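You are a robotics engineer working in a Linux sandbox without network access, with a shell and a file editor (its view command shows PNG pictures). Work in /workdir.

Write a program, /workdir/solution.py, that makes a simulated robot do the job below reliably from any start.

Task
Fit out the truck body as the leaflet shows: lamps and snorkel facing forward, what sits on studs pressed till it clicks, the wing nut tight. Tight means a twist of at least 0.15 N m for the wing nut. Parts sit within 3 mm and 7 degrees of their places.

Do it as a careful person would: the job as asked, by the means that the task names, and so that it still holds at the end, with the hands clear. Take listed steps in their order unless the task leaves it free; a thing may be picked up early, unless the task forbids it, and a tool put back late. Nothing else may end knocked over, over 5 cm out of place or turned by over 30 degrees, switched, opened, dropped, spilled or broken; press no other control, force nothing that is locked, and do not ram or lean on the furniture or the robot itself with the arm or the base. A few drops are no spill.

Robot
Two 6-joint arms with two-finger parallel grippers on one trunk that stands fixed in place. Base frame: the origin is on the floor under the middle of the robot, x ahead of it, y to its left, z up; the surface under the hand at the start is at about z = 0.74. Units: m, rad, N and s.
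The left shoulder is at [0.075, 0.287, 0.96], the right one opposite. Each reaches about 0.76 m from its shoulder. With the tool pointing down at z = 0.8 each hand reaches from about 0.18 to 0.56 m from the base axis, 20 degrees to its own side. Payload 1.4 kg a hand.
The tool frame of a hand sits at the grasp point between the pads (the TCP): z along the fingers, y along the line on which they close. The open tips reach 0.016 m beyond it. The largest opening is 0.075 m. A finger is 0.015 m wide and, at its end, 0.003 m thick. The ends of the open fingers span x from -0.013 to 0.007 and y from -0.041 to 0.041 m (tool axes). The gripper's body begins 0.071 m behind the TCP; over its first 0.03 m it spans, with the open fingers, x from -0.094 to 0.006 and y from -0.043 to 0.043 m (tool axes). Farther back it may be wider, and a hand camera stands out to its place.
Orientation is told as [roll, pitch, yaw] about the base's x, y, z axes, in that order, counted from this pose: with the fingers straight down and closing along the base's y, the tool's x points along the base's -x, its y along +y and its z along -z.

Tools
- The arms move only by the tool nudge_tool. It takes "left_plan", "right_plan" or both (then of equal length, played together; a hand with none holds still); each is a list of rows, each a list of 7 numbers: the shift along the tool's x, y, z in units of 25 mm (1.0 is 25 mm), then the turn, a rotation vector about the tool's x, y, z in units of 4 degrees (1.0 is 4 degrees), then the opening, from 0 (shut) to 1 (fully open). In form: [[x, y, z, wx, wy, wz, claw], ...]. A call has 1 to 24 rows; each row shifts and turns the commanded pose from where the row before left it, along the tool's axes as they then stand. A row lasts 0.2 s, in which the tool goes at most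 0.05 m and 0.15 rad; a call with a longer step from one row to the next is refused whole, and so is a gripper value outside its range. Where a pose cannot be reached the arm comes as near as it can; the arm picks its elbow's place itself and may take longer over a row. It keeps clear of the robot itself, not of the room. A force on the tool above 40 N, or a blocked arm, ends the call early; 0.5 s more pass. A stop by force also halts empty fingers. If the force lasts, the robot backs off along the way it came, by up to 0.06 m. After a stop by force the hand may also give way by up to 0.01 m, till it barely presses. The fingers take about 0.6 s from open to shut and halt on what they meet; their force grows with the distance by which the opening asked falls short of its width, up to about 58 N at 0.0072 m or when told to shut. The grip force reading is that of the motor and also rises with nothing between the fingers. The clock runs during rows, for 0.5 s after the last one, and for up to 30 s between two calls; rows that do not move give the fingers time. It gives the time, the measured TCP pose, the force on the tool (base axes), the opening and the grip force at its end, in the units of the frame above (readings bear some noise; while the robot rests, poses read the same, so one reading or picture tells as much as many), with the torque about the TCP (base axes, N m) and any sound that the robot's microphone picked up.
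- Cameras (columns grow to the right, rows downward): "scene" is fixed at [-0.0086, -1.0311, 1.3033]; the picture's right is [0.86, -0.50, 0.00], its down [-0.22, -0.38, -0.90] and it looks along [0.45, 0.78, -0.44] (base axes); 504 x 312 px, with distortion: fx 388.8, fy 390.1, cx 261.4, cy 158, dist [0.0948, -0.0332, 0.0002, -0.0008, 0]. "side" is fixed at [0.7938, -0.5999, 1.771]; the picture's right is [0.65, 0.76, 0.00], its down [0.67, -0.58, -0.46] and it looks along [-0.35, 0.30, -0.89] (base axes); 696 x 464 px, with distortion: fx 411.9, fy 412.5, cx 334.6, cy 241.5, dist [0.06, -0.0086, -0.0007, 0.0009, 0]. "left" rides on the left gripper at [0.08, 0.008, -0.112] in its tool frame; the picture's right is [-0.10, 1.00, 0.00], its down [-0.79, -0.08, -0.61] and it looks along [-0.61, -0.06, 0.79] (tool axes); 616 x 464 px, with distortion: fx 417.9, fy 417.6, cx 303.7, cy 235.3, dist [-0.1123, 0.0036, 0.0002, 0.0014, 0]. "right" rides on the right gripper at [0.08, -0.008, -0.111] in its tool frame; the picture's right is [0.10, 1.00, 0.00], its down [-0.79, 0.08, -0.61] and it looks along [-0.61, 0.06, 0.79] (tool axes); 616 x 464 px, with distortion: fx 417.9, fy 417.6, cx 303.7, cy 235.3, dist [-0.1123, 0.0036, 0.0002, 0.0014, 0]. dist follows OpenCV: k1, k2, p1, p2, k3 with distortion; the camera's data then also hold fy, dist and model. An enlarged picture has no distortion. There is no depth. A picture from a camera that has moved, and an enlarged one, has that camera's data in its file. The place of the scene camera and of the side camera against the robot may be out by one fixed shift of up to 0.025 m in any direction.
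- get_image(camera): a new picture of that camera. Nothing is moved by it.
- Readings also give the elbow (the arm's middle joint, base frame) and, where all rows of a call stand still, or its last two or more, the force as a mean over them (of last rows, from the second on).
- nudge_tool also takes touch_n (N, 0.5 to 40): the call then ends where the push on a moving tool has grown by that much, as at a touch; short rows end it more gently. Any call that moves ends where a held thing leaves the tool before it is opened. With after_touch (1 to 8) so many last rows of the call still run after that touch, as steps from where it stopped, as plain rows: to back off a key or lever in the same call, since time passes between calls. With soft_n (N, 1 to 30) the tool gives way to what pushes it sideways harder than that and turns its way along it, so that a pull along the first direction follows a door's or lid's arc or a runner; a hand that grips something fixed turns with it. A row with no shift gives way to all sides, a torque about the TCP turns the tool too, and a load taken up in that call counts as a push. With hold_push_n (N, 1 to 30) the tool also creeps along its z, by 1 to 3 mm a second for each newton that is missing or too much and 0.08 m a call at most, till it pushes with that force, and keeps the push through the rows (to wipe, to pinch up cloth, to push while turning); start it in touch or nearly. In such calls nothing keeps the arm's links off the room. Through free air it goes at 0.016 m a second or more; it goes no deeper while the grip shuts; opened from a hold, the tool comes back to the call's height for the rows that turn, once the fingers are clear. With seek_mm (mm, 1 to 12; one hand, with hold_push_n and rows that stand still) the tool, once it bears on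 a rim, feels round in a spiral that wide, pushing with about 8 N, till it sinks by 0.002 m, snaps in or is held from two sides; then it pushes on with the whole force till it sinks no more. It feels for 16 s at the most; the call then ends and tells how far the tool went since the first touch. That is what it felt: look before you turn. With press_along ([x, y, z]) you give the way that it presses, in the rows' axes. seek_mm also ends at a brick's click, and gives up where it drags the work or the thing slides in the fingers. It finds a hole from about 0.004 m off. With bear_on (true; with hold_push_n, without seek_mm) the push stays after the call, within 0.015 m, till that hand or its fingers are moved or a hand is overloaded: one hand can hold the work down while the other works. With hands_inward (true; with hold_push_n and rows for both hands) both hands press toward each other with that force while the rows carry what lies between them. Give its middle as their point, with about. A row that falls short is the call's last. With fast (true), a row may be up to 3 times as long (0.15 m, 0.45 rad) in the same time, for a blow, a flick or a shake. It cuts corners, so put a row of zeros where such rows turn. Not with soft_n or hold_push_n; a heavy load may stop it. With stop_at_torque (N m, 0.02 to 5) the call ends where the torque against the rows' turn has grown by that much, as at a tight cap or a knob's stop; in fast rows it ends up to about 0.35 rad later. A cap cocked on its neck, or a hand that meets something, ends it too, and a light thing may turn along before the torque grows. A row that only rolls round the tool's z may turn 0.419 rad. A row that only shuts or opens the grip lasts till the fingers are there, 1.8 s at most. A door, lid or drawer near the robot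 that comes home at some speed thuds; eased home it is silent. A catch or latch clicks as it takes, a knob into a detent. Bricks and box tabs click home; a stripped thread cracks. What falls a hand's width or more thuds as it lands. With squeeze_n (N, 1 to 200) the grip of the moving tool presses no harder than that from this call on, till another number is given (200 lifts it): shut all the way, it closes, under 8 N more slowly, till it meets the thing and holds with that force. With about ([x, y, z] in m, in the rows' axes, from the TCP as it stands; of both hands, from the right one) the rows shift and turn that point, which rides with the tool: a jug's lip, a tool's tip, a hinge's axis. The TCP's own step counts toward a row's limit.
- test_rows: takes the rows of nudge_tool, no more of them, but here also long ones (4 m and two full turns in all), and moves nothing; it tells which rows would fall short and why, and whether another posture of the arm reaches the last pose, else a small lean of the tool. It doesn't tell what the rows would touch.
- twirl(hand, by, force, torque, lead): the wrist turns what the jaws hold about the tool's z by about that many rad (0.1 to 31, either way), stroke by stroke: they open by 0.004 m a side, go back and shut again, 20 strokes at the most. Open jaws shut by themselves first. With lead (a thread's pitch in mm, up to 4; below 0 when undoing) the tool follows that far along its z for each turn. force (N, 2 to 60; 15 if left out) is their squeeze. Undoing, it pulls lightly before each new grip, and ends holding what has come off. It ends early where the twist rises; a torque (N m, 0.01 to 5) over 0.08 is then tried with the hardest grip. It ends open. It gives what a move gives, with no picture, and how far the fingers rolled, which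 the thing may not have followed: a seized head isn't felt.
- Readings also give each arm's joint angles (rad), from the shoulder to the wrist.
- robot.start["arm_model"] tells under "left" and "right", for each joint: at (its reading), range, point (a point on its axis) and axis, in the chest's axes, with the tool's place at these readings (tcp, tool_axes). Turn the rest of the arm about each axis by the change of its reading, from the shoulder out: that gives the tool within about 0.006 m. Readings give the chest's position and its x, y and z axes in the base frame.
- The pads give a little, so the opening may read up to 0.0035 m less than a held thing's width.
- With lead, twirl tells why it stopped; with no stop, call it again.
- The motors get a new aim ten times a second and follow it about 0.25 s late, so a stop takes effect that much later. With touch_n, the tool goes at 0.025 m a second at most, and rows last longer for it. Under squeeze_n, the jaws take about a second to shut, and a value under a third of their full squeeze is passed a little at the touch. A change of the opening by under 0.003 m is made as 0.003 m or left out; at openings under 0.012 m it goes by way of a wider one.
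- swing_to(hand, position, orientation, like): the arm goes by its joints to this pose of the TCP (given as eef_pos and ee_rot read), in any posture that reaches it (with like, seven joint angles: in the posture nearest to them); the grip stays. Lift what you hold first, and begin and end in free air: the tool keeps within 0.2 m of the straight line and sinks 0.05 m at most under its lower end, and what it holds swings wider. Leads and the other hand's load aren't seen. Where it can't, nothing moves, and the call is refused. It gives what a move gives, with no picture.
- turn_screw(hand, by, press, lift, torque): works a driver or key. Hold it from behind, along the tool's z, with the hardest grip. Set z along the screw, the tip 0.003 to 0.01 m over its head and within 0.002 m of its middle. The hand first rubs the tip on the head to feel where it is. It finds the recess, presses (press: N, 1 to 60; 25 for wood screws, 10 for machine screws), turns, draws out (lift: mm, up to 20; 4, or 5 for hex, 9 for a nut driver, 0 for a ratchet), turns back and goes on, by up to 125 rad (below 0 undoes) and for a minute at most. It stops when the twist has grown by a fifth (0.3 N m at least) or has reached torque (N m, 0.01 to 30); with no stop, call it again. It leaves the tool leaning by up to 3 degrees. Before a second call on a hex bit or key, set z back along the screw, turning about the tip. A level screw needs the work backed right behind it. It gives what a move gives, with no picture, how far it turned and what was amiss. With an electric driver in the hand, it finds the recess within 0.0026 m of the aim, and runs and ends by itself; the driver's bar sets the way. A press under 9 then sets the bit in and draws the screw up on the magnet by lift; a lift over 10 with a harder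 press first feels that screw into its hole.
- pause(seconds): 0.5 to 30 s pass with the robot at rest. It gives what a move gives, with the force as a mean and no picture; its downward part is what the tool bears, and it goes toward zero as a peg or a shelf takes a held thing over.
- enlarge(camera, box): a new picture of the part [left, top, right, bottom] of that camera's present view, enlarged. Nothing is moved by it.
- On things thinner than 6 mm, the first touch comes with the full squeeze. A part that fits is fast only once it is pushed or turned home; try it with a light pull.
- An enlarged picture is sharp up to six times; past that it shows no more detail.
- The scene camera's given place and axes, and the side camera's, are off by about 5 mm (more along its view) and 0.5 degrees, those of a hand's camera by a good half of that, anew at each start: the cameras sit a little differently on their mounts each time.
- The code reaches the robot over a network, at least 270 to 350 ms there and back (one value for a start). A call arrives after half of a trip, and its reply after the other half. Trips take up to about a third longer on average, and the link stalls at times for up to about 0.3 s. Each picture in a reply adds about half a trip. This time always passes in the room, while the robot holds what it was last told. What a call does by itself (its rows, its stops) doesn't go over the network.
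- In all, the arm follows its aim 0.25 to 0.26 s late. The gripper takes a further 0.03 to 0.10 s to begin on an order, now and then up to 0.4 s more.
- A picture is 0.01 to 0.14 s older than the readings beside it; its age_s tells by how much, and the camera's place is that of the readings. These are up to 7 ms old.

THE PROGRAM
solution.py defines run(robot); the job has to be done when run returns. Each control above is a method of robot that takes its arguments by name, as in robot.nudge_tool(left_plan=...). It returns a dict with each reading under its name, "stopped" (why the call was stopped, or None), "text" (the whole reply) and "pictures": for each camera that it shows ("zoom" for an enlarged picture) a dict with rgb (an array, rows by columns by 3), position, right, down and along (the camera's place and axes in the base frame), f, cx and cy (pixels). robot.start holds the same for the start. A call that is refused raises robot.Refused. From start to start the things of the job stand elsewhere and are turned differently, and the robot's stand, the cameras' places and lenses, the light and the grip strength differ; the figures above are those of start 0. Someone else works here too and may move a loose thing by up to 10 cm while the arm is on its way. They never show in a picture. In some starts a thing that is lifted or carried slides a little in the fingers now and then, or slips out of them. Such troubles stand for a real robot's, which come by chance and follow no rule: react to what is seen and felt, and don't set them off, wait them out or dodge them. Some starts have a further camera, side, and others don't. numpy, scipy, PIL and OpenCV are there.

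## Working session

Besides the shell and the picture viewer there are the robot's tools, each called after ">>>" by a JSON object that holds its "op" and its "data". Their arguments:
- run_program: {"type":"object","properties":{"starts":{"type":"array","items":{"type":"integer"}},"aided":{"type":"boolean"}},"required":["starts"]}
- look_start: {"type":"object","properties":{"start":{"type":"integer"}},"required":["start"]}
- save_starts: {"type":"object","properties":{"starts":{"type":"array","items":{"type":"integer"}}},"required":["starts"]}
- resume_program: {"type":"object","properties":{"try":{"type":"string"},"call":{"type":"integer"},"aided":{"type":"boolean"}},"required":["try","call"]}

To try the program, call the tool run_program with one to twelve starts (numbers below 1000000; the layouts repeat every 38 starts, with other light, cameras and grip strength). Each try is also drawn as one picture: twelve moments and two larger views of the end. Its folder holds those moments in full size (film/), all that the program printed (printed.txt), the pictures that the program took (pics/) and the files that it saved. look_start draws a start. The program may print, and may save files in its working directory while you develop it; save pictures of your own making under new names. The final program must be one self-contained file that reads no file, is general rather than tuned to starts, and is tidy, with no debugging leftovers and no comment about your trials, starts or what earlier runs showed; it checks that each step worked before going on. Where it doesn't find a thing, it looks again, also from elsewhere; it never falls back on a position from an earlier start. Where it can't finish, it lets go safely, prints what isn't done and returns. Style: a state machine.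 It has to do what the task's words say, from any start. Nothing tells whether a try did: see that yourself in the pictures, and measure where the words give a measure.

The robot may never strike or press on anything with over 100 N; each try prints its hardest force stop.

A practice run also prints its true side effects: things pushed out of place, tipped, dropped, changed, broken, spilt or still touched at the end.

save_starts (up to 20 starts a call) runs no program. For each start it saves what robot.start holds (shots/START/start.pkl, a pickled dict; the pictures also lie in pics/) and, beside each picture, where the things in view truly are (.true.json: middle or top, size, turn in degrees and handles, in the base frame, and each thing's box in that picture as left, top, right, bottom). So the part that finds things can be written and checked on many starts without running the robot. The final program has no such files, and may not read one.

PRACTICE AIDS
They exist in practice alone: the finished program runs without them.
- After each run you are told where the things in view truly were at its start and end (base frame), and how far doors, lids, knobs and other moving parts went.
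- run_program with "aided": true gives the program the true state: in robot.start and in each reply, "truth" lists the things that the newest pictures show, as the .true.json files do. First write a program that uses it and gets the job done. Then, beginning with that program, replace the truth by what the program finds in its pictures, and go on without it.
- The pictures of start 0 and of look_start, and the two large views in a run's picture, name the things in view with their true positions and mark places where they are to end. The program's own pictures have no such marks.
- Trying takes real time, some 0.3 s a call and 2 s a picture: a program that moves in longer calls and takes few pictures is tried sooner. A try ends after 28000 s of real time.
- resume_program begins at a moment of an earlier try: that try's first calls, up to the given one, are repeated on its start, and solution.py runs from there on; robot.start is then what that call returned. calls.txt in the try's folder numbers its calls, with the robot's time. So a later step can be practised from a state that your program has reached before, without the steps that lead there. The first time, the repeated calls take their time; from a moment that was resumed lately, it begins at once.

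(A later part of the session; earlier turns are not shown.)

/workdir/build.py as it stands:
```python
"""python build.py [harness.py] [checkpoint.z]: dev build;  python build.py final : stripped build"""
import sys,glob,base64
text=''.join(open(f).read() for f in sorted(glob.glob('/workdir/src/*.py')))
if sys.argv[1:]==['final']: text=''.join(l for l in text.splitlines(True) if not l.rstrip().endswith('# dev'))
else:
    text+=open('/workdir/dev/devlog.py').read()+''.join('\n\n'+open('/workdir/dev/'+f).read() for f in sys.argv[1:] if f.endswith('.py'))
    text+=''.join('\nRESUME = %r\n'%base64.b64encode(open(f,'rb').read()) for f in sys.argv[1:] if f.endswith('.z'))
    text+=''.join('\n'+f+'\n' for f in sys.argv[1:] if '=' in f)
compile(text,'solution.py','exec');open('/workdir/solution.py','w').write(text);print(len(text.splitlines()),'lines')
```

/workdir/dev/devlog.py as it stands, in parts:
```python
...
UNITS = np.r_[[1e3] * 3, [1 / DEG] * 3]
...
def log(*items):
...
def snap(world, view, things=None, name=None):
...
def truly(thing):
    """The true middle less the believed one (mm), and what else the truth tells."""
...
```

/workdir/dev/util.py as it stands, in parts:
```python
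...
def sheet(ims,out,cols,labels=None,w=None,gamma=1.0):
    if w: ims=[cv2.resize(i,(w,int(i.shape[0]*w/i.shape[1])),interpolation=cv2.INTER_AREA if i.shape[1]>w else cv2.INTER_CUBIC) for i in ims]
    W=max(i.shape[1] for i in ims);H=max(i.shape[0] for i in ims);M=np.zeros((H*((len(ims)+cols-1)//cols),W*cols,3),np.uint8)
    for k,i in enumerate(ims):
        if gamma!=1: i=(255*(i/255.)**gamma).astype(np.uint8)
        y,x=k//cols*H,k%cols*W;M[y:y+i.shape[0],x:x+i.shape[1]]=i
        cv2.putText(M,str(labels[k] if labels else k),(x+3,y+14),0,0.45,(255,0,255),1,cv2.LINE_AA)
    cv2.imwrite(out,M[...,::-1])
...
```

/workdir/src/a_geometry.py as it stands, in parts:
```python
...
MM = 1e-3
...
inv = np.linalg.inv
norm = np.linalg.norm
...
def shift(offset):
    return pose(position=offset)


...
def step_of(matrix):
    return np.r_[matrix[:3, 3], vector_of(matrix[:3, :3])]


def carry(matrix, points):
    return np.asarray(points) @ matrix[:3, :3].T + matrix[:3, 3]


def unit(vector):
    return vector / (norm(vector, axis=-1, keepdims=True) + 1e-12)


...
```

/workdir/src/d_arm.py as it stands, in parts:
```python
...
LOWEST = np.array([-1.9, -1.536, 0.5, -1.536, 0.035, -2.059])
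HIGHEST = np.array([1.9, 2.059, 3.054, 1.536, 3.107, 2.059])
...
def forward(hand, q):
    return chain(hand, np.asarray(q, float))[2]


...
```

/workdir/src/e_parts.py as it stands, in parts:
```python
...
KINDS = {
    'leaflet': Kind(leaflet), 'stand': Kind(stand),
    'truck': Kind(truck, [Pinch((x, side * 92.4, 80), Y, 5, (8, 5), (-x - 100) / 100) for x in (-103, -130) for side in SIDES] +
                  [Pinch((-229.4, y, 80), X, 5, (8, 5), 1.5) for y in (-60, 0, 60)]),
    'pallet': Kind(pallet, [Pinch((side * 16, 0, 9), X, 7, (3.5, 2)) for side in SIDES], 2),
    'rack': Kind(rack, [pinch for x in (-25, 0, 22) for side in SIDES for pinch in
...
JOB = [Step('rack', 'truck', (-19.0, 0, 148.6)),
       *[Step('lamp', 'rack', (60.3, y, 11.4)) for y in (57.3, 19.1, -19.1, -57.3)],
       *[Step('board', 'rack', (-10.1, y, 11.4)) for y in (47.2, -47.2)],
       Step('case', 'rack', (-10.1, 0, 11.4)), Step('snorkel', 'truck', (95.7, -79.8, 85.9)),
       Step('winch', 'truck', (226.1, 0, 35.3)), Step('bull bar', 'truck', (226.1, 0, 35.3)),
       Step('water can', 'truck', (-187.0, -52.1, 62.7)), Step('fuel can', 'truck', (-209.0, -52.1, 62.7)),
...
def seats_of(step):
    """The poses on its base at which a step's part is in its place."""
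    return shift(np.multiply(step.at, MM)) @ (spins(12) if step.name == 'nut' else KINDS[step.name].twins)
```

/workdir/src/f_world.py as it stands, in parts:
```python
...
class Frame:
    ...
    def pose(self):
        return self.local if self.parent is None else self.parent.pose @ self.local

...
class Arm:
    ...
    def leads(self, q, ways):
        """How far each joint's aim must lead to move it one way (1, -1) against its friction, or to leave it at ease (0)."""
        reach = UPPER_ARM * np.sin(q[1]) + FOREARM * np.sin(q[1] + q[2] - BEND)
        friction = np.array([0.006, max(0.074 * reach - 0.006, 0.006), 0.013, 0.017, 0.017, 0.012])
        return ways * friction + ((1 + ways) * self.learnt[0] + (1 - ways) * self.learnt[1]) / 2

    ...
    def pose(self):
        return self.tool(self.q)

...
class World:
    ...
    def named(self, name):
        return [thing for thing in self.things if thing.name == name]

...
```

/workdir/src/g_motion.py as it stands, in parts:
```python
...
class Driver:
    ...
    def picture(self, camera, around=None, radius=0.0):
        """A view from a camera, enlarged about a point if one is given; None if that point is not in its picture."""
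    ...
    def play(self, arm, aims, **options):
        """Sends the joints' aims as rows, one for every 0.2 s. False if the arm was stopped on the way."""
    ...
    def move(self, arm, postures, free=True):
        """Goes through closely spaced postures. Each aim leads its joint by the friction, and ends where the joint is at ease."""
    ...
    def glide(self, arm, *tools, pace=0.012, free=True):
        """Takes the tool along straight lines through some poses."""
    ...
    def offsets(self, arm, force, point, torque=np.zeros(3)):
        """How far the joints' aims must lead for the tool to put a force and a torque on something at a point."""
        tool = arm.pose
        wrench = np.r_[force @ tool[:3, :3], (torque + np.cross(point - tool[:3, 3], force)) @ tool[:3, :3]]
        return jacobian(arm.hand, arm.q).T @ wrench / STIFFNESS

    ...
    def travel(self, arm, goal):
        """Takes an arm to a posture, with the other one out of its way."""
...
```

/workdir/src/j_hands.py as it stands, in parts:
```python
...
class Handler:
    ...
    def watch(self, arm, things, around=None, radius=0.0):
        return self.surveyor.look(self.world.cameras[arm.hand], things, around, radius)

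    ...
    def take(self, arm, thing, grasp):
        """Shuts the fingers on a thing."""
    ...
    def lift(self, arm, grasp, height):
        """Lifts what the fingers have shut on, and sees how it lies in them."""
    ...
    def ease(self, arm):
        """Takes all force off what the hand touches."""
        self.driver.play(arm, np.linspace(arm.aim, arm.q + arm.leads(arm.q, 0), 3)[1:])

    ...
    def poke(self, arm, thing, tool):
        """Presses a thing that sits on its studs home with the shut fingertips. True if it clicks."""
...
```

```bash
cd /workdir; grep -E "SHOW|push|!!|POKE|Trace|Error" runs/034*/log.txt | cut -c1-190
```

```text
   0.0 POKE rack right lean 10.22
 310.6   push 6 [-0.20 -0.50 7.80] [-0.01 0.18 -0.83] 29.14
 312.1   push 10 [-3.60 -3.10 10] [-0.05 0.07 -1.66] 40.90
 313.5   push 14 [-3.50 -3 14.10] [-0.26 -0.03 -2.41] 52.79
 315.0   push 18 [-0.20 -0.30 19.80] [-0.24 0.17 -3.31] 64.58
 316.4   push 22 [-1.30 -0.60 24.20] [-0.58 -0.14 -4.52] 75.67
 317.8   push 26 [-2.80 -2.60 25.90] [-1.22 -0.60 -7.94] 84.58
 319.3   push 30 [0.40 1.20 29.80] [-1.59 -0.80 -10.82] 93.94
 321.1   !! nudge_tool stopped in row 3 (right hand): the arm was blocked (hand on something outside); the commanded pose is now the measured one ['stopped in row 3 (right hand): the arm was
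 321.1   push 33 [0.50 -0.50 6.80] [0.11 0.39 -0.40] 0.08
 326.4 SHOW ((0, 0, 11.4), False) [1.02 -0.05 -0.50 -0.10 -0.23 0.02] TRUE [-5.9, -2.3, 1.8] c [0.415, -0.028, 0.906] yaw -91.0 tilt 0 z [0.89, 0.922] TRUE [-5.4, -2.5, -0.0] c [0.415, -0.04
 326.4 POKE rack right lean 0.24
 347.1   push 6 [-0.80 -1.30 8.70] [-0.33 0.51 -0.76] 28.30
 348.6   push 10 [-2 -2.50 10.70] [-0.63 0.61 -1.60] 40.32
 350.0   push 14 [-2.50 -2.50 14.50] [-0.88 0.57 -2.05] 52.67
 351.5   push 18 [0.50 0.40 20.60] [-1.00 1.00 -2.98] 64.63
 352.9   push 22 [-1.30 -0.20 22.70] [-1.37 0.95 -4.25] 75.98
 354.4   push 26 [-2.20 -2.30 26] [-2.42 0.16 -8.00] 84.37
 355.8   push 30 [-1.20 -1 28.70] [-2.94 0.20 -10.51] 94.47
 357.2   push 33 [-1.30 -0.20 31.60] [-3.34 0.66 -11.02] 103.13
 359.0   !! nudge_tool stopped in row 3 (right hand): the arm was blocked (hand on something outside); the commanded pose is now the measured one ['stopped in row 3 (right hand): the arm was
 359.0   push 35 [-1 0.70 7.10] [-0.93 1.07 -0.65] 0.06
 364.4 SHOW ((5, -15, 11.4), False) [1.73 0.16 0.57 -0.09 -0.78 0.16] TRUE [-6.1, -1.8, 0.7] c [0.415, -0.028, 0.906] yaw -91.0 tilt 0 z [0.89, 0.922] TRUE [-5.3, -2.6, -0.1] c [0.415, -0.04
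 364.4 POKE rack right lean 0.78
 379.6   push 6 [-2.50 -2.60 5.90] [-0.31 0.19 -0.62] 23.56
 381.0   push 10 [-1.90 -1.30 11] [-0.56 0.39 -1.21] 34.04
 382.5   push 14 [-1.80 -1.80 13.90] [-0.88 0.70 -2.13] 44.05
 383.9   push 18 [-2.50 -2 17.90] [-1.08 0.74 -2.77] 54.30
 385.4   push 22 [-1.90 -2.50 22.60] [-1.11 0.77 -3.32] 64.71
 386.8   push 26 [-1 -1.60 25.30] [-2.54 -0.06 -7.33] 71.09
 388.2   push 30 [-2.30 -1.80 27.40] [-3.01 -0.34 -9.38] 79.53
 389.7   push 33 [-1.10 -1 30.60] [-3.17 -0.21 -9.94] 87.10
 391.1   push 35 [1.30 1.10 33.60] [-3.18 -0.11 -10.03] 92.29
 392.6   push 37 [-0.40 -1.50 34.80] [-3.28 -0.12 -10.40] 97.14
 394.0   push 39 [0.40 -0.50 37.10] [-3.41 -0.03 -10.81] 101.95
 395.7   !! nudge_tool stopped in row 3 (right hand): the arm was blocked (hand on something outside); the commanded pose is now the measured one ['stopped in row 3 (right hand): the arm was
 395.7   push 41 [-0.30 1 6.70] [-0.42 0.51 -0.80] 0.15
 401.0 SHOW ((42, -48, 11.4), False) [1.70 0.12 -0.08 -0.84 -0.79 0.16] TRUE [-6.1, -1.9, 1.3] c [0.415, -0.028, 0.906] yaw -91.0 tilt 0 z [0.89, 0.922] TRUE [-5.3, -2.7, -0.0] c [0.415, -0.
 401.0 POKE rack left lean 9.21
 435.7   push 6 [0.80 -0.10 8.30] [0.11 -0.10 -0.58] 26.70
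 437.1   push 10 [-1.90 3.50 11.80] [-0.22 -0.01 -1.56] 37.12
 438.6   push 14 [-1.40 1.30 14.80] [-0.27 -0.08 -2.27] 47.94
 440.0   push 18 [1 1 19.50] [-0.38 -0.07 -2.76] 58.83
 441.5   push 22 [0.50 1.70 22.40] [-0.15 0.06 -3.53] 69.44
 442.9   push 26 [0.50 3.40 25.60] [-1.52 1.17 -6.52] 77.25
 444.3   push 30 [0.50 2.20 28.50] [-2.04 1.29 -9.78] 85.30
 445.8   push 33 [0.60 1.90 31.80] [-2.04 1.40 -10.24] 93.28
 447.4   !! nudge_tool stopped in row 3 (left hand): the arm was blocked (hand on something outside); the commanded pose is now the measured one ['stopped in row 3 (left hand): the arm was b
 447.4   push 35 [0 0.50 6.10] [-0.14 -0.20 -1.41] 0.07
 452.8 SHOW ((-35, -50, 11.4), False) [0.53 0.76 -0.34 -0.15 0.12 -0.05] TRUE [-6.6, -1.9, 1.6] c [0.415, -0.027, 0.906] yaw -91.0 tilt 0 z [0.89, 0.922] TRUE [-5.3, -2.7, -0.1] c [0.415, -0
```

```bash
cd /workdir; export OMP_NUM_THREADS=1
cat > dev/e20.py <<'E'
def hook(job):
    W,H,D=job.world,job.hands,job.driver
    rack,truck=W.named('rack')[0],W.named('truck')[0];arm=W.arms['right']
    def show(tag):
        H.watch(arm,W.things);log('SHOW',tag,step_of(inv(seats_of(JOB[0])[0])@rack.local)*UNITS,truly(rack),truly(truck))
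    def press(arm,point):
        rest, each = arm.q + arm.leads(arm.q, np.eye(6)[1]), D.offsets(arm, -Z, point);p0=arm.pose[:3,3];c=D.clicks
        D.play(arm,[rest+f*each for f in (6,12,18,24,28,28)])
        for f in (35,38,42,46,52):
            ok=D.play(arm,[rest+g*each for g in (f,f,28)])
            log('  push',f,arm.force,(arm.pose[:3,3]-p0)/MM,norm((forward(arm.hand,arm.aim)-arm.read)[:3,3])/MM)
            if not ok or D.clicks>c: break
        D.play(arm,np.linspace(arm.aim,rest,6)[1:]);H.ease(arm);return D.clicks>c
    H.press=press
    k=KINDS['rack']
    for crown in ((0,0,11.4),(3,-8,11.4)):
        k.crown=crown;k.__dict__.pop('pokes',None)
        a,tool=job.planner.poke(rack);c=H.poke(a,rack,tool);arm=a;show((crown,c))
        if c: break
    raise SystemExit
E
python build.py e20.py runs/032_start19/j0103_0.z
```

```text
2644 lines
```

>>> {"op": "resume_program", "data": {"try": "032_start19", "call": 103, "aided": true}}

```text
start 19: the program ran to its end; ended at 351 s after 33 calls; force stops 0; side effects: none; picture: runs/035_start19/film.png
truly, at the start (base frame, m): truck body middle [0.415, -0.045, 0.818], turned -91.0 degrees; fuel can middle [0.226, 0.231, 0.763], turned 135.0 degrees; water can middle [0.38, 0.421, 0.763], turned -165.0 degrees; model extinguisher middle [0.278, -0.101, 0.763], turned 120.0 degrees; spare tyre middle [0.538, 0.336, 0.757], turned -104.0 degrees; roof rack middle [0.47, -0.429, 0.756], turned 125.0 degrees; spot lamp middle [0.216, -0.197, 0.747], turned -153.0 degrees; spot lamp middle [0.219, -0.094, 0.747], turned -69.0 degrees; spot lamp middle [0.242, -0.297, 0.747], turned 118.0 degrees; spot lamp middle [0.264, -0.209, 0.747], turned -89.0 degrees; recovery board middle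 [0.209, 0.122, 0.756], turned -81.0 degrees; recovery board middle [0.258, 0.129, 0.756], turned -81.0 degrees; cargo case middle [0.241, -0.016, 0.754], turned 119.0 degrees; snorkel middle [0.254, -0.429, 0.748], turned 150.0 degrees; winch middle [0.585, -0.227, 0.751], turned 150.0 degrees; bull bar middle [0.275, -0.552, 0.748], turned -102.0 degrees
truly, at the end (base frame, m): truck body middle [0.415, -0.045, 0.818], turned -91.0 degrees; fuel can middle [0.226, 0.231, 0.763], turned 135.0 degrees; water can middle [0.38, 0.421, 0.763], turned -165.0 degrees; model extinguisher middle [0.278, -0.101, 0.763], turned 120.0 degrees; spare tyre middle [0.538, 0.336, 0.757], turned -104.0 degrees; roof rack middle [0.415, -0.028, 0.906], turned -91.0 degrees; spot lamp middle [0.216, -0.197, 0.747], turned -153.0 degrees; spot lamp middle [0.219, -0.094, 0.747], turned -69.0 degrees; spot lamp middle [0.242, -0.297, 0.747], turned 118.0 degrees; spot lamp middle [0.264, -0.209, 0.747], turned -89.0 degrees; recovery board middle [0.209, 0.122, 0.756], turned -81.0 degrees; recovery board middle [0.258, 0.129, 0.756], turned -81.0 degrees; cargo case middle [0.241, -0.016, 0.754], turned 119.0 degrees; snorkel middle [0.254, -0.429, 0.748], turned 150.0 degrees; winch middle [0.585, -0.227, 0.751], turned 150.0 degrees; bull bar middle [0.275, -0.552, 0.748], turned -102.0 degrees
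t 350.5 cpu 7 pics 6 fitted 0 failures 1
```

```bash
cd /workdir; grep -E "SHOW|push|!!|POKE|Trace|Error" runs/035*/log.txt | cut -c1-230
```

```text
   0.0 POKE rack right lean 10.22
 312.8   push 35 [-2.70 -2.20 26.40] [-1.57 -1.11 -10.85] 87.47
 314.2   !! nudge_tool stopped in row 3 (right hand): the arm was blocked (hand on something outside); the commanded pose is now the measured one ['stopped in row 3 (right hand): the arm was blocked (hand on something outside); th
 314.2   push 38 [-0.70 -0.40 6] [0.03 0.02 -0.96] 0.04
 319.6 SHOW ((0, 0, 11.4), False) [0.53 -0.29 -0.39 -0.11 -0.52 0.24] TRUE [-5.7, -2.9, 1.6] c [0.415, -0.028, 0.906] yaw -91.0 tilt 0 z [0.89, 0.922] TRUE [-5.4, -2.6, -0.0] c [0.415, -0.045, 0.818] yaw -91.0 tilt 0 z [0.74, 0.89
 319.6 POKE rack right lean 9.58
 343.7   push 35 [-3.10 -2 25.60] [-2.91 -0.15 -10.72] 91.48
 345.1   !! nudge_tool stopped in row 3 (right hand): the arm was blocked (hand on something outside); the commanded pose is now the measured one ['stopped in row 3 (right hand): the arm was blocked (hand on something outside); th
 345.1   push 38 [-1.10 0.60 6.80] [-0.30 0.82 -0.80] 0.09
 350.5 SHOW ((3, -8, 11.4), False) [0.17 -0.51 1.05 -0.29 -0.21 0.18] TRUE [-5.5, -3.2, 0.1] c [0.415, -0.028, 0.906] yaw -91.0 tilt 0 z [0.89, 0.922] TRUE [-5.4, -2.6, -0.1] c [0.415, -0.045, 0.818] yaw -91.0 tilt 0 z [0.74, 0.89
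```

```bash
cd /workdir; ls runs/035_start19/pics runs/035_start19/film; python -c "
import cv2;im=cv2.imread('runs/035_start19/film.png');print(im.shape)"
```

```text
runs/035_start19/film:
00_286s.png
01_286s.png
02_301s.png
03_301s.png
04_301s.png
05_317s.png
06_317s.png
07_336s.png
08_336s.png
09_336s.png
10_351s.png
11_351s.png

runs/035_start19/pics:
135_zoom.json
135_zoom.png
141_right.json
141_right.png
143_zoom.json
143_zoom.png
153_right.json
153_right.png
158_right.json
158_right.png
160_zoom.json
160_zoom.png
171_right.json
171_right.png
(1000, 1280, 3)
```

View /workdir/runs/035_start19/film.png

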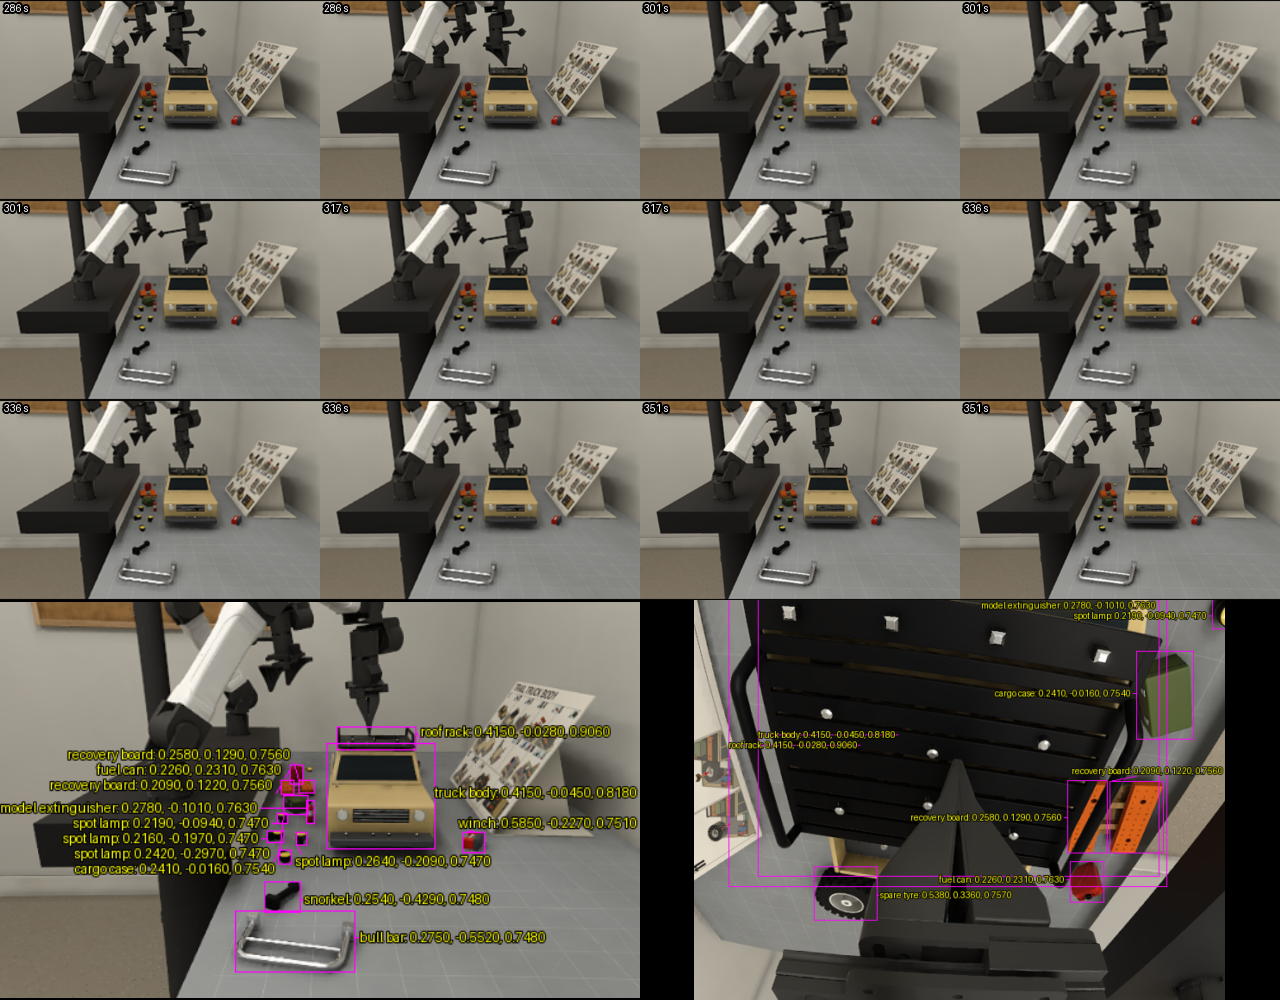

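```bash
cd /workdir; export OMP_NUM_THREADS=1
cat > dev/e21.py <<'E'
def hook(job):
    W,H,D=job.world,job.hands,job.driver
    rack,truck=W.named('rack')[0],W.named('truck')[0];arm=W.arms['right']
    def shot(cam,p,r): 
        v=D.picture(W.cameras[cam],p,r)
        if v is not None: snap(W,v,[])
    for n in W.cameras:
        if n in('scene','side'): shot(n,rack.middle,0.05)
    H.take(arm,rack,job.move.grasp);log('F0',arm.force);H.lift(arm,job.move.grasp,0.02);log('F1',arm.force)
    D.glide(arm,shift(0.03*Z)@arm.pose)
    for n in W.cameras:
        if n in('scene','side'): shot(n,rack.middle,0.05)
    # show the underside to the scene camera
    best=None
    for k in range(4000):
        q=np.random.uniform(LOWEST+.1,HIGHEST-.1);T=arm.tool(q)@rack.local
        if .98<T[2,3]<1.15 and .25<T[0,3]<.5 and -.5<T[1,3]<-.1:
            s=-T[:3,2]@unit(W.cameras['scene'].pose[:3,3]-T[:3,3])
            if best is None or s>best[0]: best=s,q
    D.travel(arm,best[1]);shot('scene',rack.middle,0.07);shot('scene',carry(rack.pose,(.04,.045,0)),0.02)
    raise SystemExit
E
python build.py e21.py runs/032_start19/j0103_0.z
```

```text
2645 lines
```

>>> {"op": "resume_program", "data": {"try": "032_start19", "call": 103, "aided": true}}

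```text
start 19: the program ran to its end; ended at 326 s after 21 calls; force stops 0; side effects: roof rack is still touched; picture: runs/036_start19/film.png
truly, at the start (base frame, m): truck body middle [0.415, -0.045, 0.818], turned -91.0 degrees; fuel can middle [0.226, 0.231, 0.763], turned 135.0 degrees; water can middle [0.38, 0.421, 0.763], turned -165.0 degrees; model extinguisher middle [0.278, -0.101, 0.763], turned 120.0 degrees; spare tyre middle [0.538, 0.336, 0.757], turned -104.0 degrees; roof rack middle [0.47, -0.429, 0.756], turned 125.0 degrees; spot lamp middle [0.216, -0.197, 0.747], turned -153.0 degrees; spot lamp middle [0.219, -0.094, 0.747], turned -69.0 degrees; spot lamp middle [0.242, -0.297, 0.747], turned 118.0 degrees; spot lamp middle [0.264, -0.209, 0.747], turned -89.0 degrees; recovery board middle [0.209, 0.122, 0.756], turned -81.0 degrees; recovery board middle [0.258, 0.129, 0.756], turned -81.0 degrees; cargo case middle [0.241, -0.016, 0.754], turned 119.0 degrees; snorkel middle [0.254, -0.429, 0.748], turned 150.0 degrees; winch middle [0.585, -0.227, 0.751], turned 150.0 degrees; bull bar middle [0.275, -0.552, 0.748], turned -102.0 degrees
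truly, at the end (base frame, m): truck body middle [0.415, -0.045, 0.818], turned -91.0 degrees; fuel can middle [0.226, 0.231, 0.763], turned 135.0 degrees; water can middle [0.38, 0.421, 0.763], turned -165.0 degrees; model extinguisher middle [0.278, -0.101, 0.763], turned 120.0 degrees; spare tyre middle [0.538, 0.336, 0.757], turned -104.0 degrees; roof rack middle [0.3, -0.449, 1.101], turned -151.0 degrees; spot lamp middle [0.216, -0.197, 0.747], turned -153.0 degrees; spot lamp middle [0.219, -0.094, 0.747], turned -69.0 degrees; spot lamp middle [0.242, -0.297, 0.747], turned 118.0 degrees; spot lamp middle [0.264, -0.209, 0.747], turned -89.0 degrees; recovery board middle [0.209, 0.122, 0.756], turned -81.0 degrees; recovery board middle [0.258, 0.129, 0.756], turned -81.0 degrees; cargo case middle [0.241, -0.016, 0.754], turned 119.0 degrees; snorkel middle [0.254, -0.429, 0.748], turned 150.0 degrees; winch middle [0.585, -0.227, 0.751], turned 150.0 degrees; bull bar middle [0.275, -0.552, 0.748], turned -102.0 degrees
t 325.6 cpu 6 pics 10 fitted 0 failures 1
```

```bash
cd /workdir; grep -E "F0|F1|!!|Trace|Error" runs/036*/log.txt | cut -c1-230; rm -f tmp/a.png; python - <<'E'
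import sys,glob,cv2;sys.path.insert(0,'dev')
from util import *
fs=sorted(glob.glob('runs/036_start19/v*s[ci]*.jpg'))
sheet([cv2.imread(f)[...,::-1] for f in fs],'/workdir/tmp/a.png',2,[f[-20:] for f in fs],w=800)
E
```

```text
 309.3 F0 [0.49 0.56 0.14]
 311.6 F1 [3.10 2.30 0.20]
```

View /workdir/tmp/a.png

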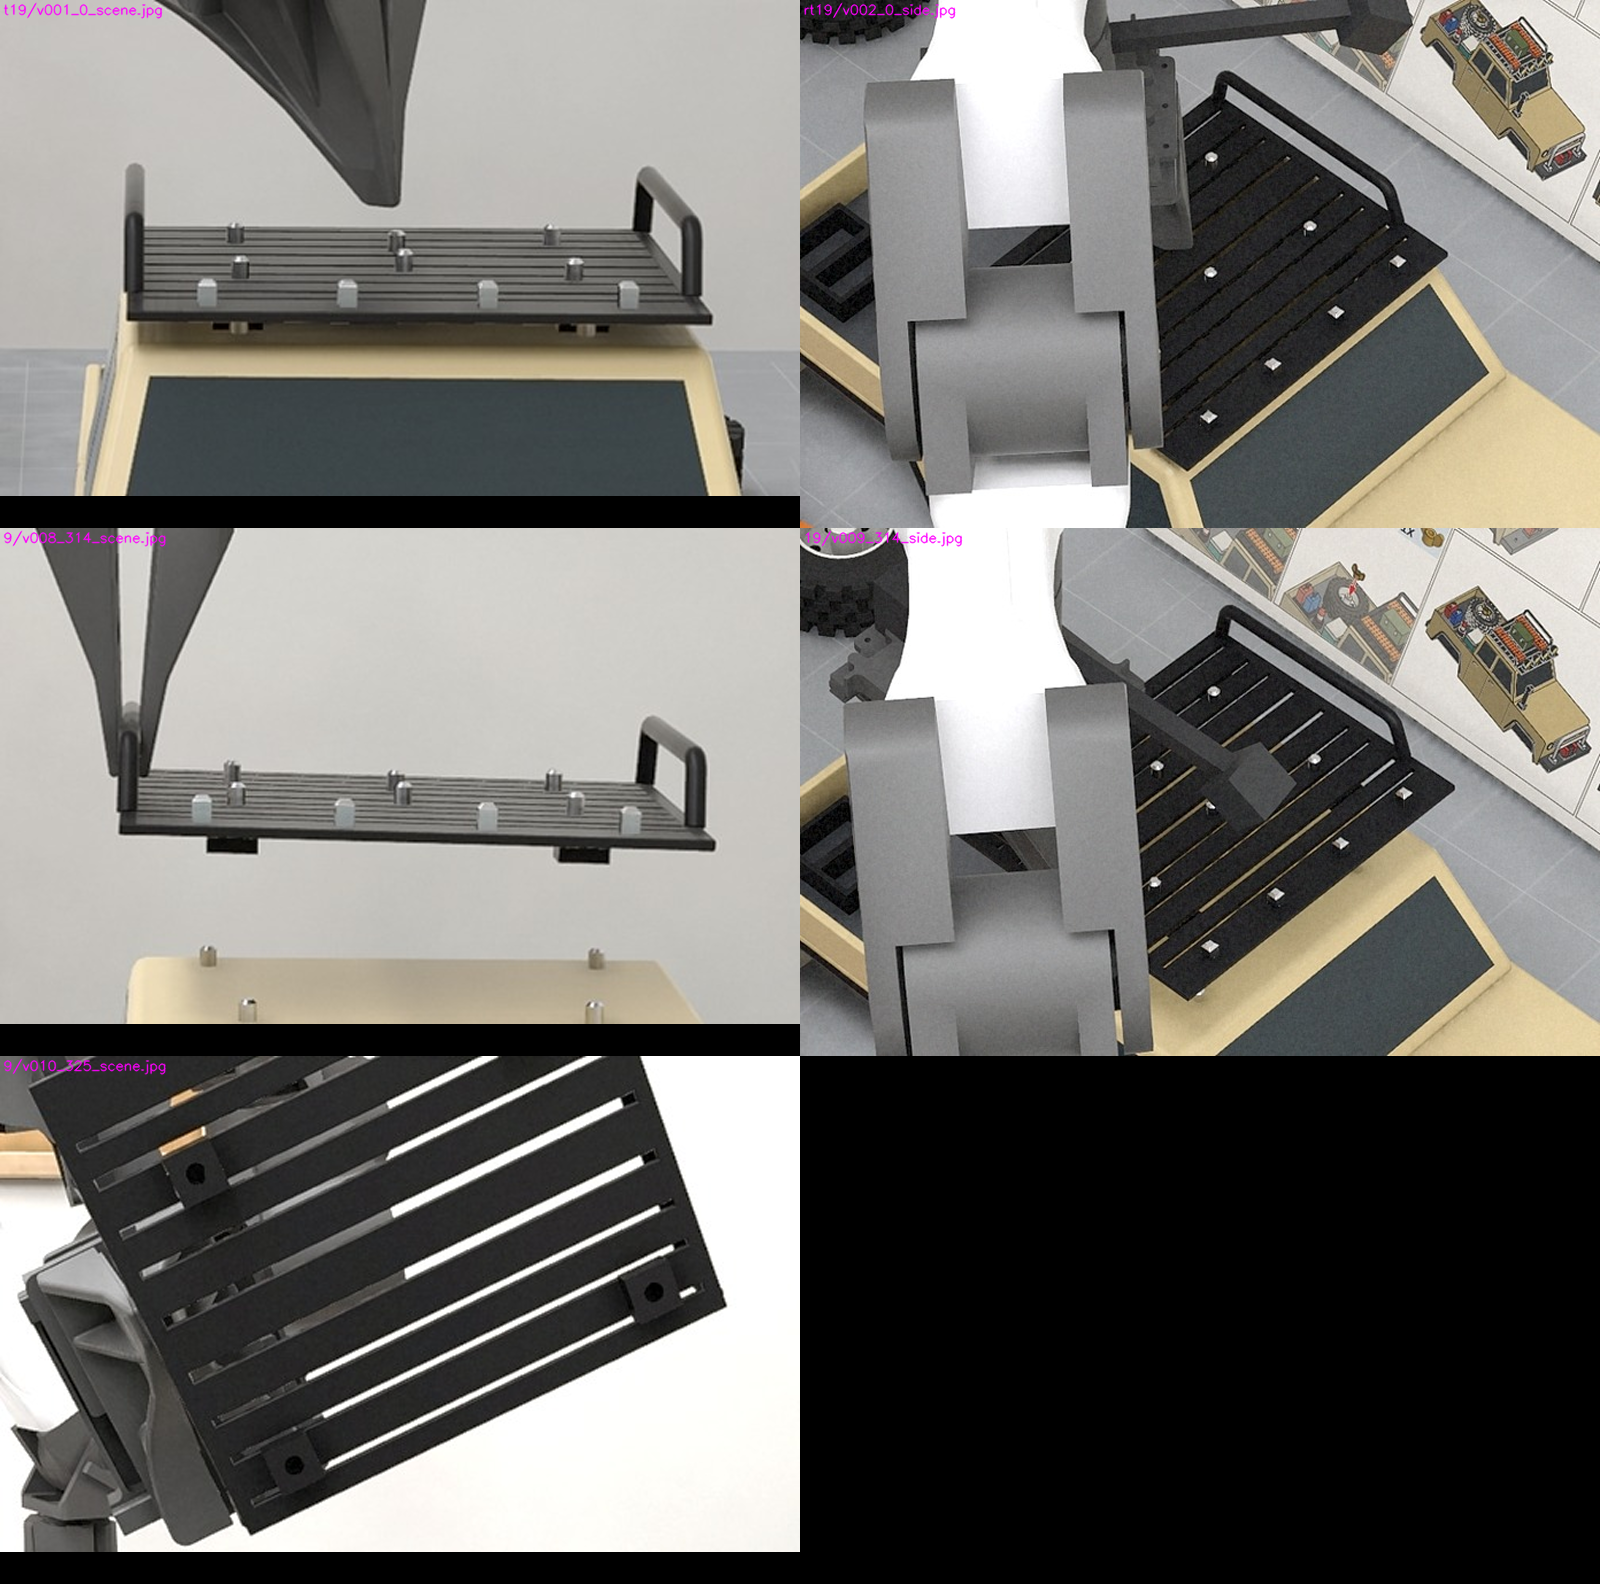

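```bash
cd /workdir; cat dev/ba.py dev/run_ba.py dev/data.py; cat dev/util.py | head -40; ls runs/036_start19/pics
```

```text
"""Bundle adjustment of the float literals in src/b_shapes.py. A session = dict(things=[dict(kind,T,prior...)], shots=[dict(C,C0,pics=[(picture,rel)],hand,w,...)])"""
from data import *
import ast,scipy.linalg
SRC='/workdir/src/b_shapes.py'
class Params:
    def __init__(s):
        s.text=open(SRC).read();s.tree=ast.parse(s.text)
        s.nodes=[(f.name,n) for f in s.tree.body if isinstance(f,ast.FunctionDef) for n in ast.walk(f) if isinstance(n,ast.Constant) and isinstance(n.value,float)]
        s.x=np.array([n.value for _,n in s.nodes]);s.x0=s.x.copy();s.build()
    def pieces(s,x):
        for (_,n),v in zip(s.nodes,x): n.value=float(v)
        ns=dict(globals());exec(compile(s.tree,'b','exec'),ns)
        m=makers(ns);m['finger']=ns['finger']
        if 'pallet' in ns: m['pallet']=ns['pallet']
        return m
    def corners(s,x): return {k:np.vstack([p[0] for p in f()])*MM for k,f in s.pieces(x).items()}
    def build(s):
        s.shapes={k:Shape(f()) for k,f in s.pieces(s.x).items()}
    def derive(s):
        c0=s.corners(s.x);s.d={k:[] for k in c0}
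        for i in range(len(s.x)):
            x=s.x.copy();x[i]+=.01
            for k,c in s.corners(x).items():
                if np.abs(c-c0[k]).max()>1e-9: s.d[k].append((i,(c-c0[k])/.01))
        s.d={k:(np.array([i for i,_ in v],int),np.stack([d for _,d in v],-1)) for k,v in s.d.items() if v}
    def save(s):
        L=s.text.split('\n')
        for (_,n),v in sorted(zip(s.nodes,s.x),key=lambda a:(a[0][1].lineno,-a[0][1].col_offset)):
            l=L[n.lineno-1];L[n.lineno-1]=l[:n.col_offset]+repr(round(float(v),1)+0.0)+l[n.end_col_offset:]
        open(SRC,'w').write('\n'.join(L))
_views={}
def getview(p,gain=None):
    v=View(p,gain);return v
def shot_scene(S,sh,rel,P):
    C=inv(sh['C']@rel);sc=[(P.shapes[t['kind']],C@t['T']) for t in S['things']]
    if sh.get('hand'):
        M=inv(S['mount'][sh['hand']]@rel);w=sh['w']
        sc+=[(PALM,M),(P.shapes['finger'],M@shift((0,w/2,0))),(P.shapes['finger'],M@pose(np.diag([1.,-1,1]),(0,-w/2,0)))]
    return sc
def visible(v,sc,k):
    m=carry(sc[k][1],sc[k][0].middle);r=sc[k][0].radius
    return m[2]>-r and (m[2]<2*r or v.holds(v.pixels(m),-r*v.focus[0]/m[2]))
def iterate(sessions,P,reach=4,sig=1.2,free=True,damp=1.0,minq=0.3,only=None):
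    if free: P.derive()
    n=len(P.x);offs=[]
    for S in sessions:
        S['o']=n;n+=6*len(S['things'])+18;S['go']=n-6
    H=np.zeros((n,n));g=np.zeros(n);back=[];stat={}
    for S in sessions:
        for sh in S['shots']:
            if sh.get('skip'): continue
            Hs=np.zeros((n+6,n+6));gs=np.zeros(n+6);gain=None;sh['q']={}
            for p,rel in sh['pics']:
                v=View(p,gain);gain=v.gain;sc=shot_scene(S,sh,rel,P);nt=len(S['things'])
                if 'dist' in p and sh.get('hand') and 'grid' in S:
                    e=inv(sh['C'])@S['grid'];A=adjoint(inv(e));gm=GridMatch(v,e,A@np.diag([.003]*3+[.01]*3)**2@A.T,sc[nt:])
                    if gm.quality>.4:
                        y=gm.information@step_of(inv(e)@gm.place)+gm.pull;J=np.c_[np.eye(6),-A];cols=list(range(S['go'],S['go']+6))+list(range(n,n+6))
                        Hs[np.ix_(cols,cols)]+=J.T@gm.information@J;gs[cols]+=J.T@y;stat.setdefault('grid',[]).append((gm.quality,0));sh['q']['grid']=gm.quality
                for k in range(len(sc)):
                    if k==nt or not visible(v,sc,k) or (k<nt and S['things'][k].get('skip')): continue
                    kind=S['things'][k]['kind'] if k<nt else 'finger'
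                    o=Outline(v,sc,k,600)
                    if len(o)<10: continue
                    shape,place=sc[k];scale=v.focus[0]/max(carry(place,shape.middle)[2],.1);noise=np.hypot(.4,.15*MM*scale)
                    off,wt=o.candidates(v,int(reach*max(1,noise/.7)))
                    like=wt*np.exp(-.5*(off/(sig*noise/.5))**2);shr=like/(like.sum(1,keepdims=True)+.08)
                    q=shr.sum(1)@o.contrast/o.contrast.sum();sh['q'][k]=q
                    r=(shr*off).sum(1)/(shr.sum(1)+1e-9);w=shr.sum(1)*o.contrast/(noise**2*max(1,4*MM*scale/o.spacing))
                    stat.setdefault(kind,[]).append((q,np.sqrt(w@r**2/(w.sum()+1e-9))/scale/MM))
                    if q<minq: continue
                    _,J=o.slopes(v,place);cols=[];Js=[]
                    if k<nt:
                        cols+=list(range(S['o']+6*k,S['o']+6*k+6))+list(range(n,n+6));Js+=[J,-J@adjoint(inv(rel@place))]
                    else:
                        m=S['o']+6*nt+6*(sh['hand']=='right');cols+=list(range(m,m+6));A=adjoint(inv(rel@place)) if k==nt+1 else None
                        F=np.diag([1.,-1,1,1]);
                        if k==nt+1: Js+=[-J@A]
                        else: Js+=[-J@np.diag([1.,-1,1,-1,1,-1])@adjoint(inv(rel@place@F))]
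                        w=w*(0.05 if nt else 1)
                    if free and kind in P.d and (only is None or kind in only):
                        idx,d=P.d[kind];e=shape.ends[o.edge];dp=d[e[:,0]]*(1-o.share)[:,None,None]+d[e[:,1]]*o.share[:,None,None]
                        cols+=list(idx);Js.append(np.einsum('ni,nij->nj',J[:,:3],dp))
                    Jf=np.hstack(Js);Hs[np.ix_(cols,cols)]+=Jf.T*w@Jf;gs[cols]+=Jf.T@(w*r)
            W=np.diag(1/np.array(sh.get('sig',[.02]*3+[.08]*3))**2);Hs[n:,n:]+=W;gs[n:]+=W@step_of(inv(sh['C'])@sh['C0'])
            Ci=inv(Hs[n:,n:]);B=Hs[:n,n:].copy();H+=Hs[:n,:n]-B@Ci@B.T;g+=gs[:n]-B@Ci@gs[n:];back.append((sh,Ci,B,gs[n:].copy()));sh['cov']=Ci
        for k,t in enumerate(S['things']):
            i=S['o']+6*k;shape=P.shapes[t['kind']];R=t['T'][:3,:3]
            def add(J,r,s_): H[i:i+6,i:i+6]+=np.outer(J,J)/s_**2;g[i:i+6]+=J*r/s_**2
            for a in range(6): add(np.eye(6)[a],0,.01 if a<3 else .1)
            if 'centre' in t:
                c=carry(t['T'],shape.middle)
                for a in range(2): add(np.r_[R[a],np.cross(shape.middle,R[a])],t['centre'][a]-c[a],.0007)
            if t.get('floor') is not None:
                z=carry(t['T'],shape.corners)[:,2];lo=shape.corners[z.argmin()]
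                if t.get('up') is not None:
                    up=np.array(t['up'],float);lo=shape.middle+up*((shape.corners@up).min()-shape.middle@up);u=R@up
                    for a in range(2): add(np.r_[0,0,0,np.cross(up,R[a])],-u[a],.0005)
                add(np.r_[R[2],np.cross(lo,R[2])],t['floor']-carry(t['T'],lo)[2],.0001)
        H[S['go']:S['go']+6,S['go']:S['go']+6]+=np.diag([1e2,1e2,1e14,1e14,1e14,1e2])
        for j,h in enumerate(('left','right')):
            m=S['o']+6*len(S['things'])+6*j;W=np.diag(1/np.array([.002]*3+[.006]*3)**2);H[m:m+6,m:m+6]+=W
            if 'mount' in S: g[m:m+6]+=W@step_of(inv(S['mount'][h])@S['mount0'][h])
    k=len(P.x);H[:k,:k]+=np.eye(k)*(1/damp**2+1/4**2);g[:k]+=(P.x0-P.x)/4**2
    d=np.linalg.solve(H,g);P.x=P.x+d[:k];P.sd=np.sqrt(np.diag(inv(H))[:k])
    if free: P.build()
    for sh,Ci,B,gs in back: sh['C']=sh['C']@pose_of(Ci@(gs-B.T@d))
    for S in sessions:
        for k,t in enumerate(S['things']): t['T']=t['T']@pose_of(d[S['o']+6*k:][:6])
        if 'grid' in S: S['grid']=S['grid']@pose_of(d[S['go']:S['go']+6])
        if 'mount' in S:
            for j,h in enumerate(('left','right')): S['mount'][h]=S['mount'][h]@pose_of(d[S['o']+6*len(S['things'])+6*j:][:6])
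    print(' '.join(f'{k}:{np.mean([a for a,_ in v]):.2f}/{np.median([b for _,b in v]):.2f}' for k,v in stat.items()),f'dmax {np.abs(d[:len(P.x)]).max():.2f}',flush=True)
RESTS=dict(lamp=[rot_y(-90*DEG)],snorkel=[rot_x(93*DEG),rot_x(-93*DEG)],winch=[rot_y(93*DEG)],bull_bar=[rot_y(96*DEG),np.eye(3)],nut=[rot_y(95*DEG)])
def resting(shape,R,xy,z=0.74):
    c=shape.corners@R.T;m=R@shape.middle;return pose(R,[xy[0]-m[0],xy[1]-m[1],z-c[:,2].min()])
def crops(S,P,k,n=8,size=300,mark=True,gamma=.6):
    out=[]
    for i,sh in enumerate(S['shots']):
        if sh.get('skip'): continue
        for j,(p,rel) in enumerate(sh['pics']):
            m=carry(inv(sh['C']@rel)@S['things'][k]['T'],P.shapes[S['things'][k]['kind']].middle)
            u=m[:2]/m[2]*p['f']+[p['cx'],p['cy']]
            if m[2]>0 and 30<u[0]<p['rgb'].shape[1]-30 and 30<u[1]<p['rgb'].shape[0]-30 and sh.get('q',{}).get(k,1)>0.15: out.append((p['f']/m[2],i,j))
    best={}
    for s_,i,j in sorted(out): best[i]=(s_,i,j)
    return [crop(S,P,k,i,j,size,mark,gamma) for _,i,j in sorted(best.values())[::-1][:n]]
def crop(S,P,k,i,j,size=300,mark=True,gamma=.6,at=None,r=None):
    sh=S['shots'][i];p,rel=sh['pics'][j];v=View(p);sc=shot_scene(S,sh,rel,P);m=carry(sc[k][1],sc[k][0].middle if at is None else at);u=v.pixels(m);w=(r or sc[k][0].radius*1.1)*v.focus[0]/m[2];s_=size/2/w
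    q=dict(f=v.focus[0]*s_,fy=v.focus[1]*s_,cx=(v.centre[0]-u[0])*s_+size/2+.5,cy=(v.centre[1]-u[1])*s_+size/2+.5,rgb=cv2.warpAffine(v.rgb,np.array([[s_,0,size/2-u[0]*s_],[0,s_,size/2-u[1]*s_]]),(size,size),flags=cv2.INTER_CUBIC).clip(0,255))
    return overlay(View(q,np.ones(3)),sc,[k] if mark else [],gamma=gamma)
from ba import *
names=sys.argv[1].split(',');SS=[pickle.load(open(f'/workdir/{n}.pkl','rb')) for n in names];P=Params();ALL=[s for S in SS for s in (S if isinstance(S,list) else [S])]
for a in sys.argv[2:]:
    r,s=a.split('/');iterate(ALL,P,int(r),float(s),damp=2.0)
P.save()
for n,S in zip(names,SS): pickle.dump(S,open(f'/workdir/{n}.pkl','wb'))
print([(f,n.lineno,round(a,1),round(b,1)) for (f,n),a,b in zip(P.nodes,P.x0.tolist(),P.x.tolist()) if abs(a-b)>1])
from lib import *
import k0
KIND={'truck body':'truck','fuel can':'fuel','water can':'water','model extinguisher':'extinguisher','spare tyre':'tyre','roof rack':'rack','spot lamp':'lamp','recovery board':'board','cargo case':'case','snorkel':'snorkel','winch':'winch','bull bar':'bull_bar'}
def makers(ns=None):
    g=ns or globals()
    return dict(truck=g['truck'],fuel=lambda:g['can']('red'),water=lambda:g['can']('blue'),extinguisher=g['extinguisher'],tyre=g['tyre'],rack=g['rack'],lamp=g['lamp'],board=g['board'],case=g['case'],snorkel=g['snorkel'],winch=g['winch'],bull_bar=g['bull_bar'],cooler=g['cooler'],nut=g['wing_nut'])
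SH={k:Shape(f()) for k,f in makers().items()}
FING=Shape(finger());PALM=Shape(palm())
def hand_scene(cam_in_tool,w):
    C=inv(cam_in_tool)
    return [(PALM,C),(FING,C@shift((0,w/2,0))),(FING,C@pose(np.diag([1.,-1,1]),(0,-w/2,0)))]
import numpy as np,cv2
def sheet(ims,out,cols,labels=None,w=None,gamma=1.0):
    if w: ims=[cv2.resize(i,(w,int(i.shape[0]*w/i.shape[1])),interpolation=cv2.INTER_AREA if i.shape[1]>w else cv2.INTER_CUBIC) for i in ims]
    W=max(i.shape[1] for i in ims);H=max(i.shape[0] for i in ims);M=np.zeros((H*((len(ims)+cols-1)//cols),W*cols,3),np.uint8)
    for k,i in enumerate(ims):
        if gamma!=1: i=(255*(i/255.)**gamma).astype(np.uint8)
        y,x=k//cols*H,k%cols*W;M[y:y+i.shape[0],x:x+i.shape[1]]=i
        cv2.putText(M,str(labels[k] if labels else k),(x+3,y+14),0,0.45,(255,0,255),1,cv2.LINE_AA)
    cv2.imwrite(out,M[...,::-1])
def plot(series,xl,yl,title='',size=(330,260),lines=False):
    W,H=size;im=np.full((H,W,3),255,np.uint8);cols=[(200,0,0),(0,0,220),(0,150,0),(220,130,0),(150,0,150),(0,160,160),(90,90,90),(0,0,0)]
    P=lambda x,y:(int((x-xl[0])/(xl[1]-xl[0])*W),int(H-(y-yl[0])/(yl[1]-yl[0])*H))
    for ax,l in enumerate((xl,yl)):
        st=10**np.floor(np.log10((l[1]-l[0])/2));st*=2 if (l[1]-l[0])/st>12 else 1
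        for t in np.arange(np.ceil(l[0]/st),l[1]/st)*st:
            a,b=(P(t,yl[0]),P(t,yl[1])) if ax==0 else (P(xl[0],t),P(xl[1],t));cv2.line(im,a,b,(150,)*3 if abs(t)<1e-9 else (228,)*3,1);cv2.putText(im,f'{t:g}',(a[0]+1,a[1]-2),0,.3,(0,0,0),1)
    for k,(x,y) in enumerate(series):
        pts=[P(a,b) for a,b in zip(x,y) if np.isfinite(a+b)]
        for p in pts: cv2.circle(im,p,2 if not lines else 1,cols[k%8],-1)
        if lines: cv2.polylines(im,[np.array(pts)],False,cols[k%8],1,cv2.LINE_AA)
    cv2.putText(im,title,(40,14),0,.42,(0,0,0),1,cv2.LINE_AA);return im
135_zoom.json
135_zoom.png
136_zoom.json
136_zoom.png
137_zoom.json
137_zoom.png
141_right.json
141_right.png
142_zoom.json
142_zoom.png
145_zoom.json
145_zoom.png
148_zoom.json
148_zoom.png
151_zoom.json
151_zoom.png
153_zoom.json
153_zoom.png
154_zoom.json
154_zoom.png
158_zoom.json
158_zoom.png
```

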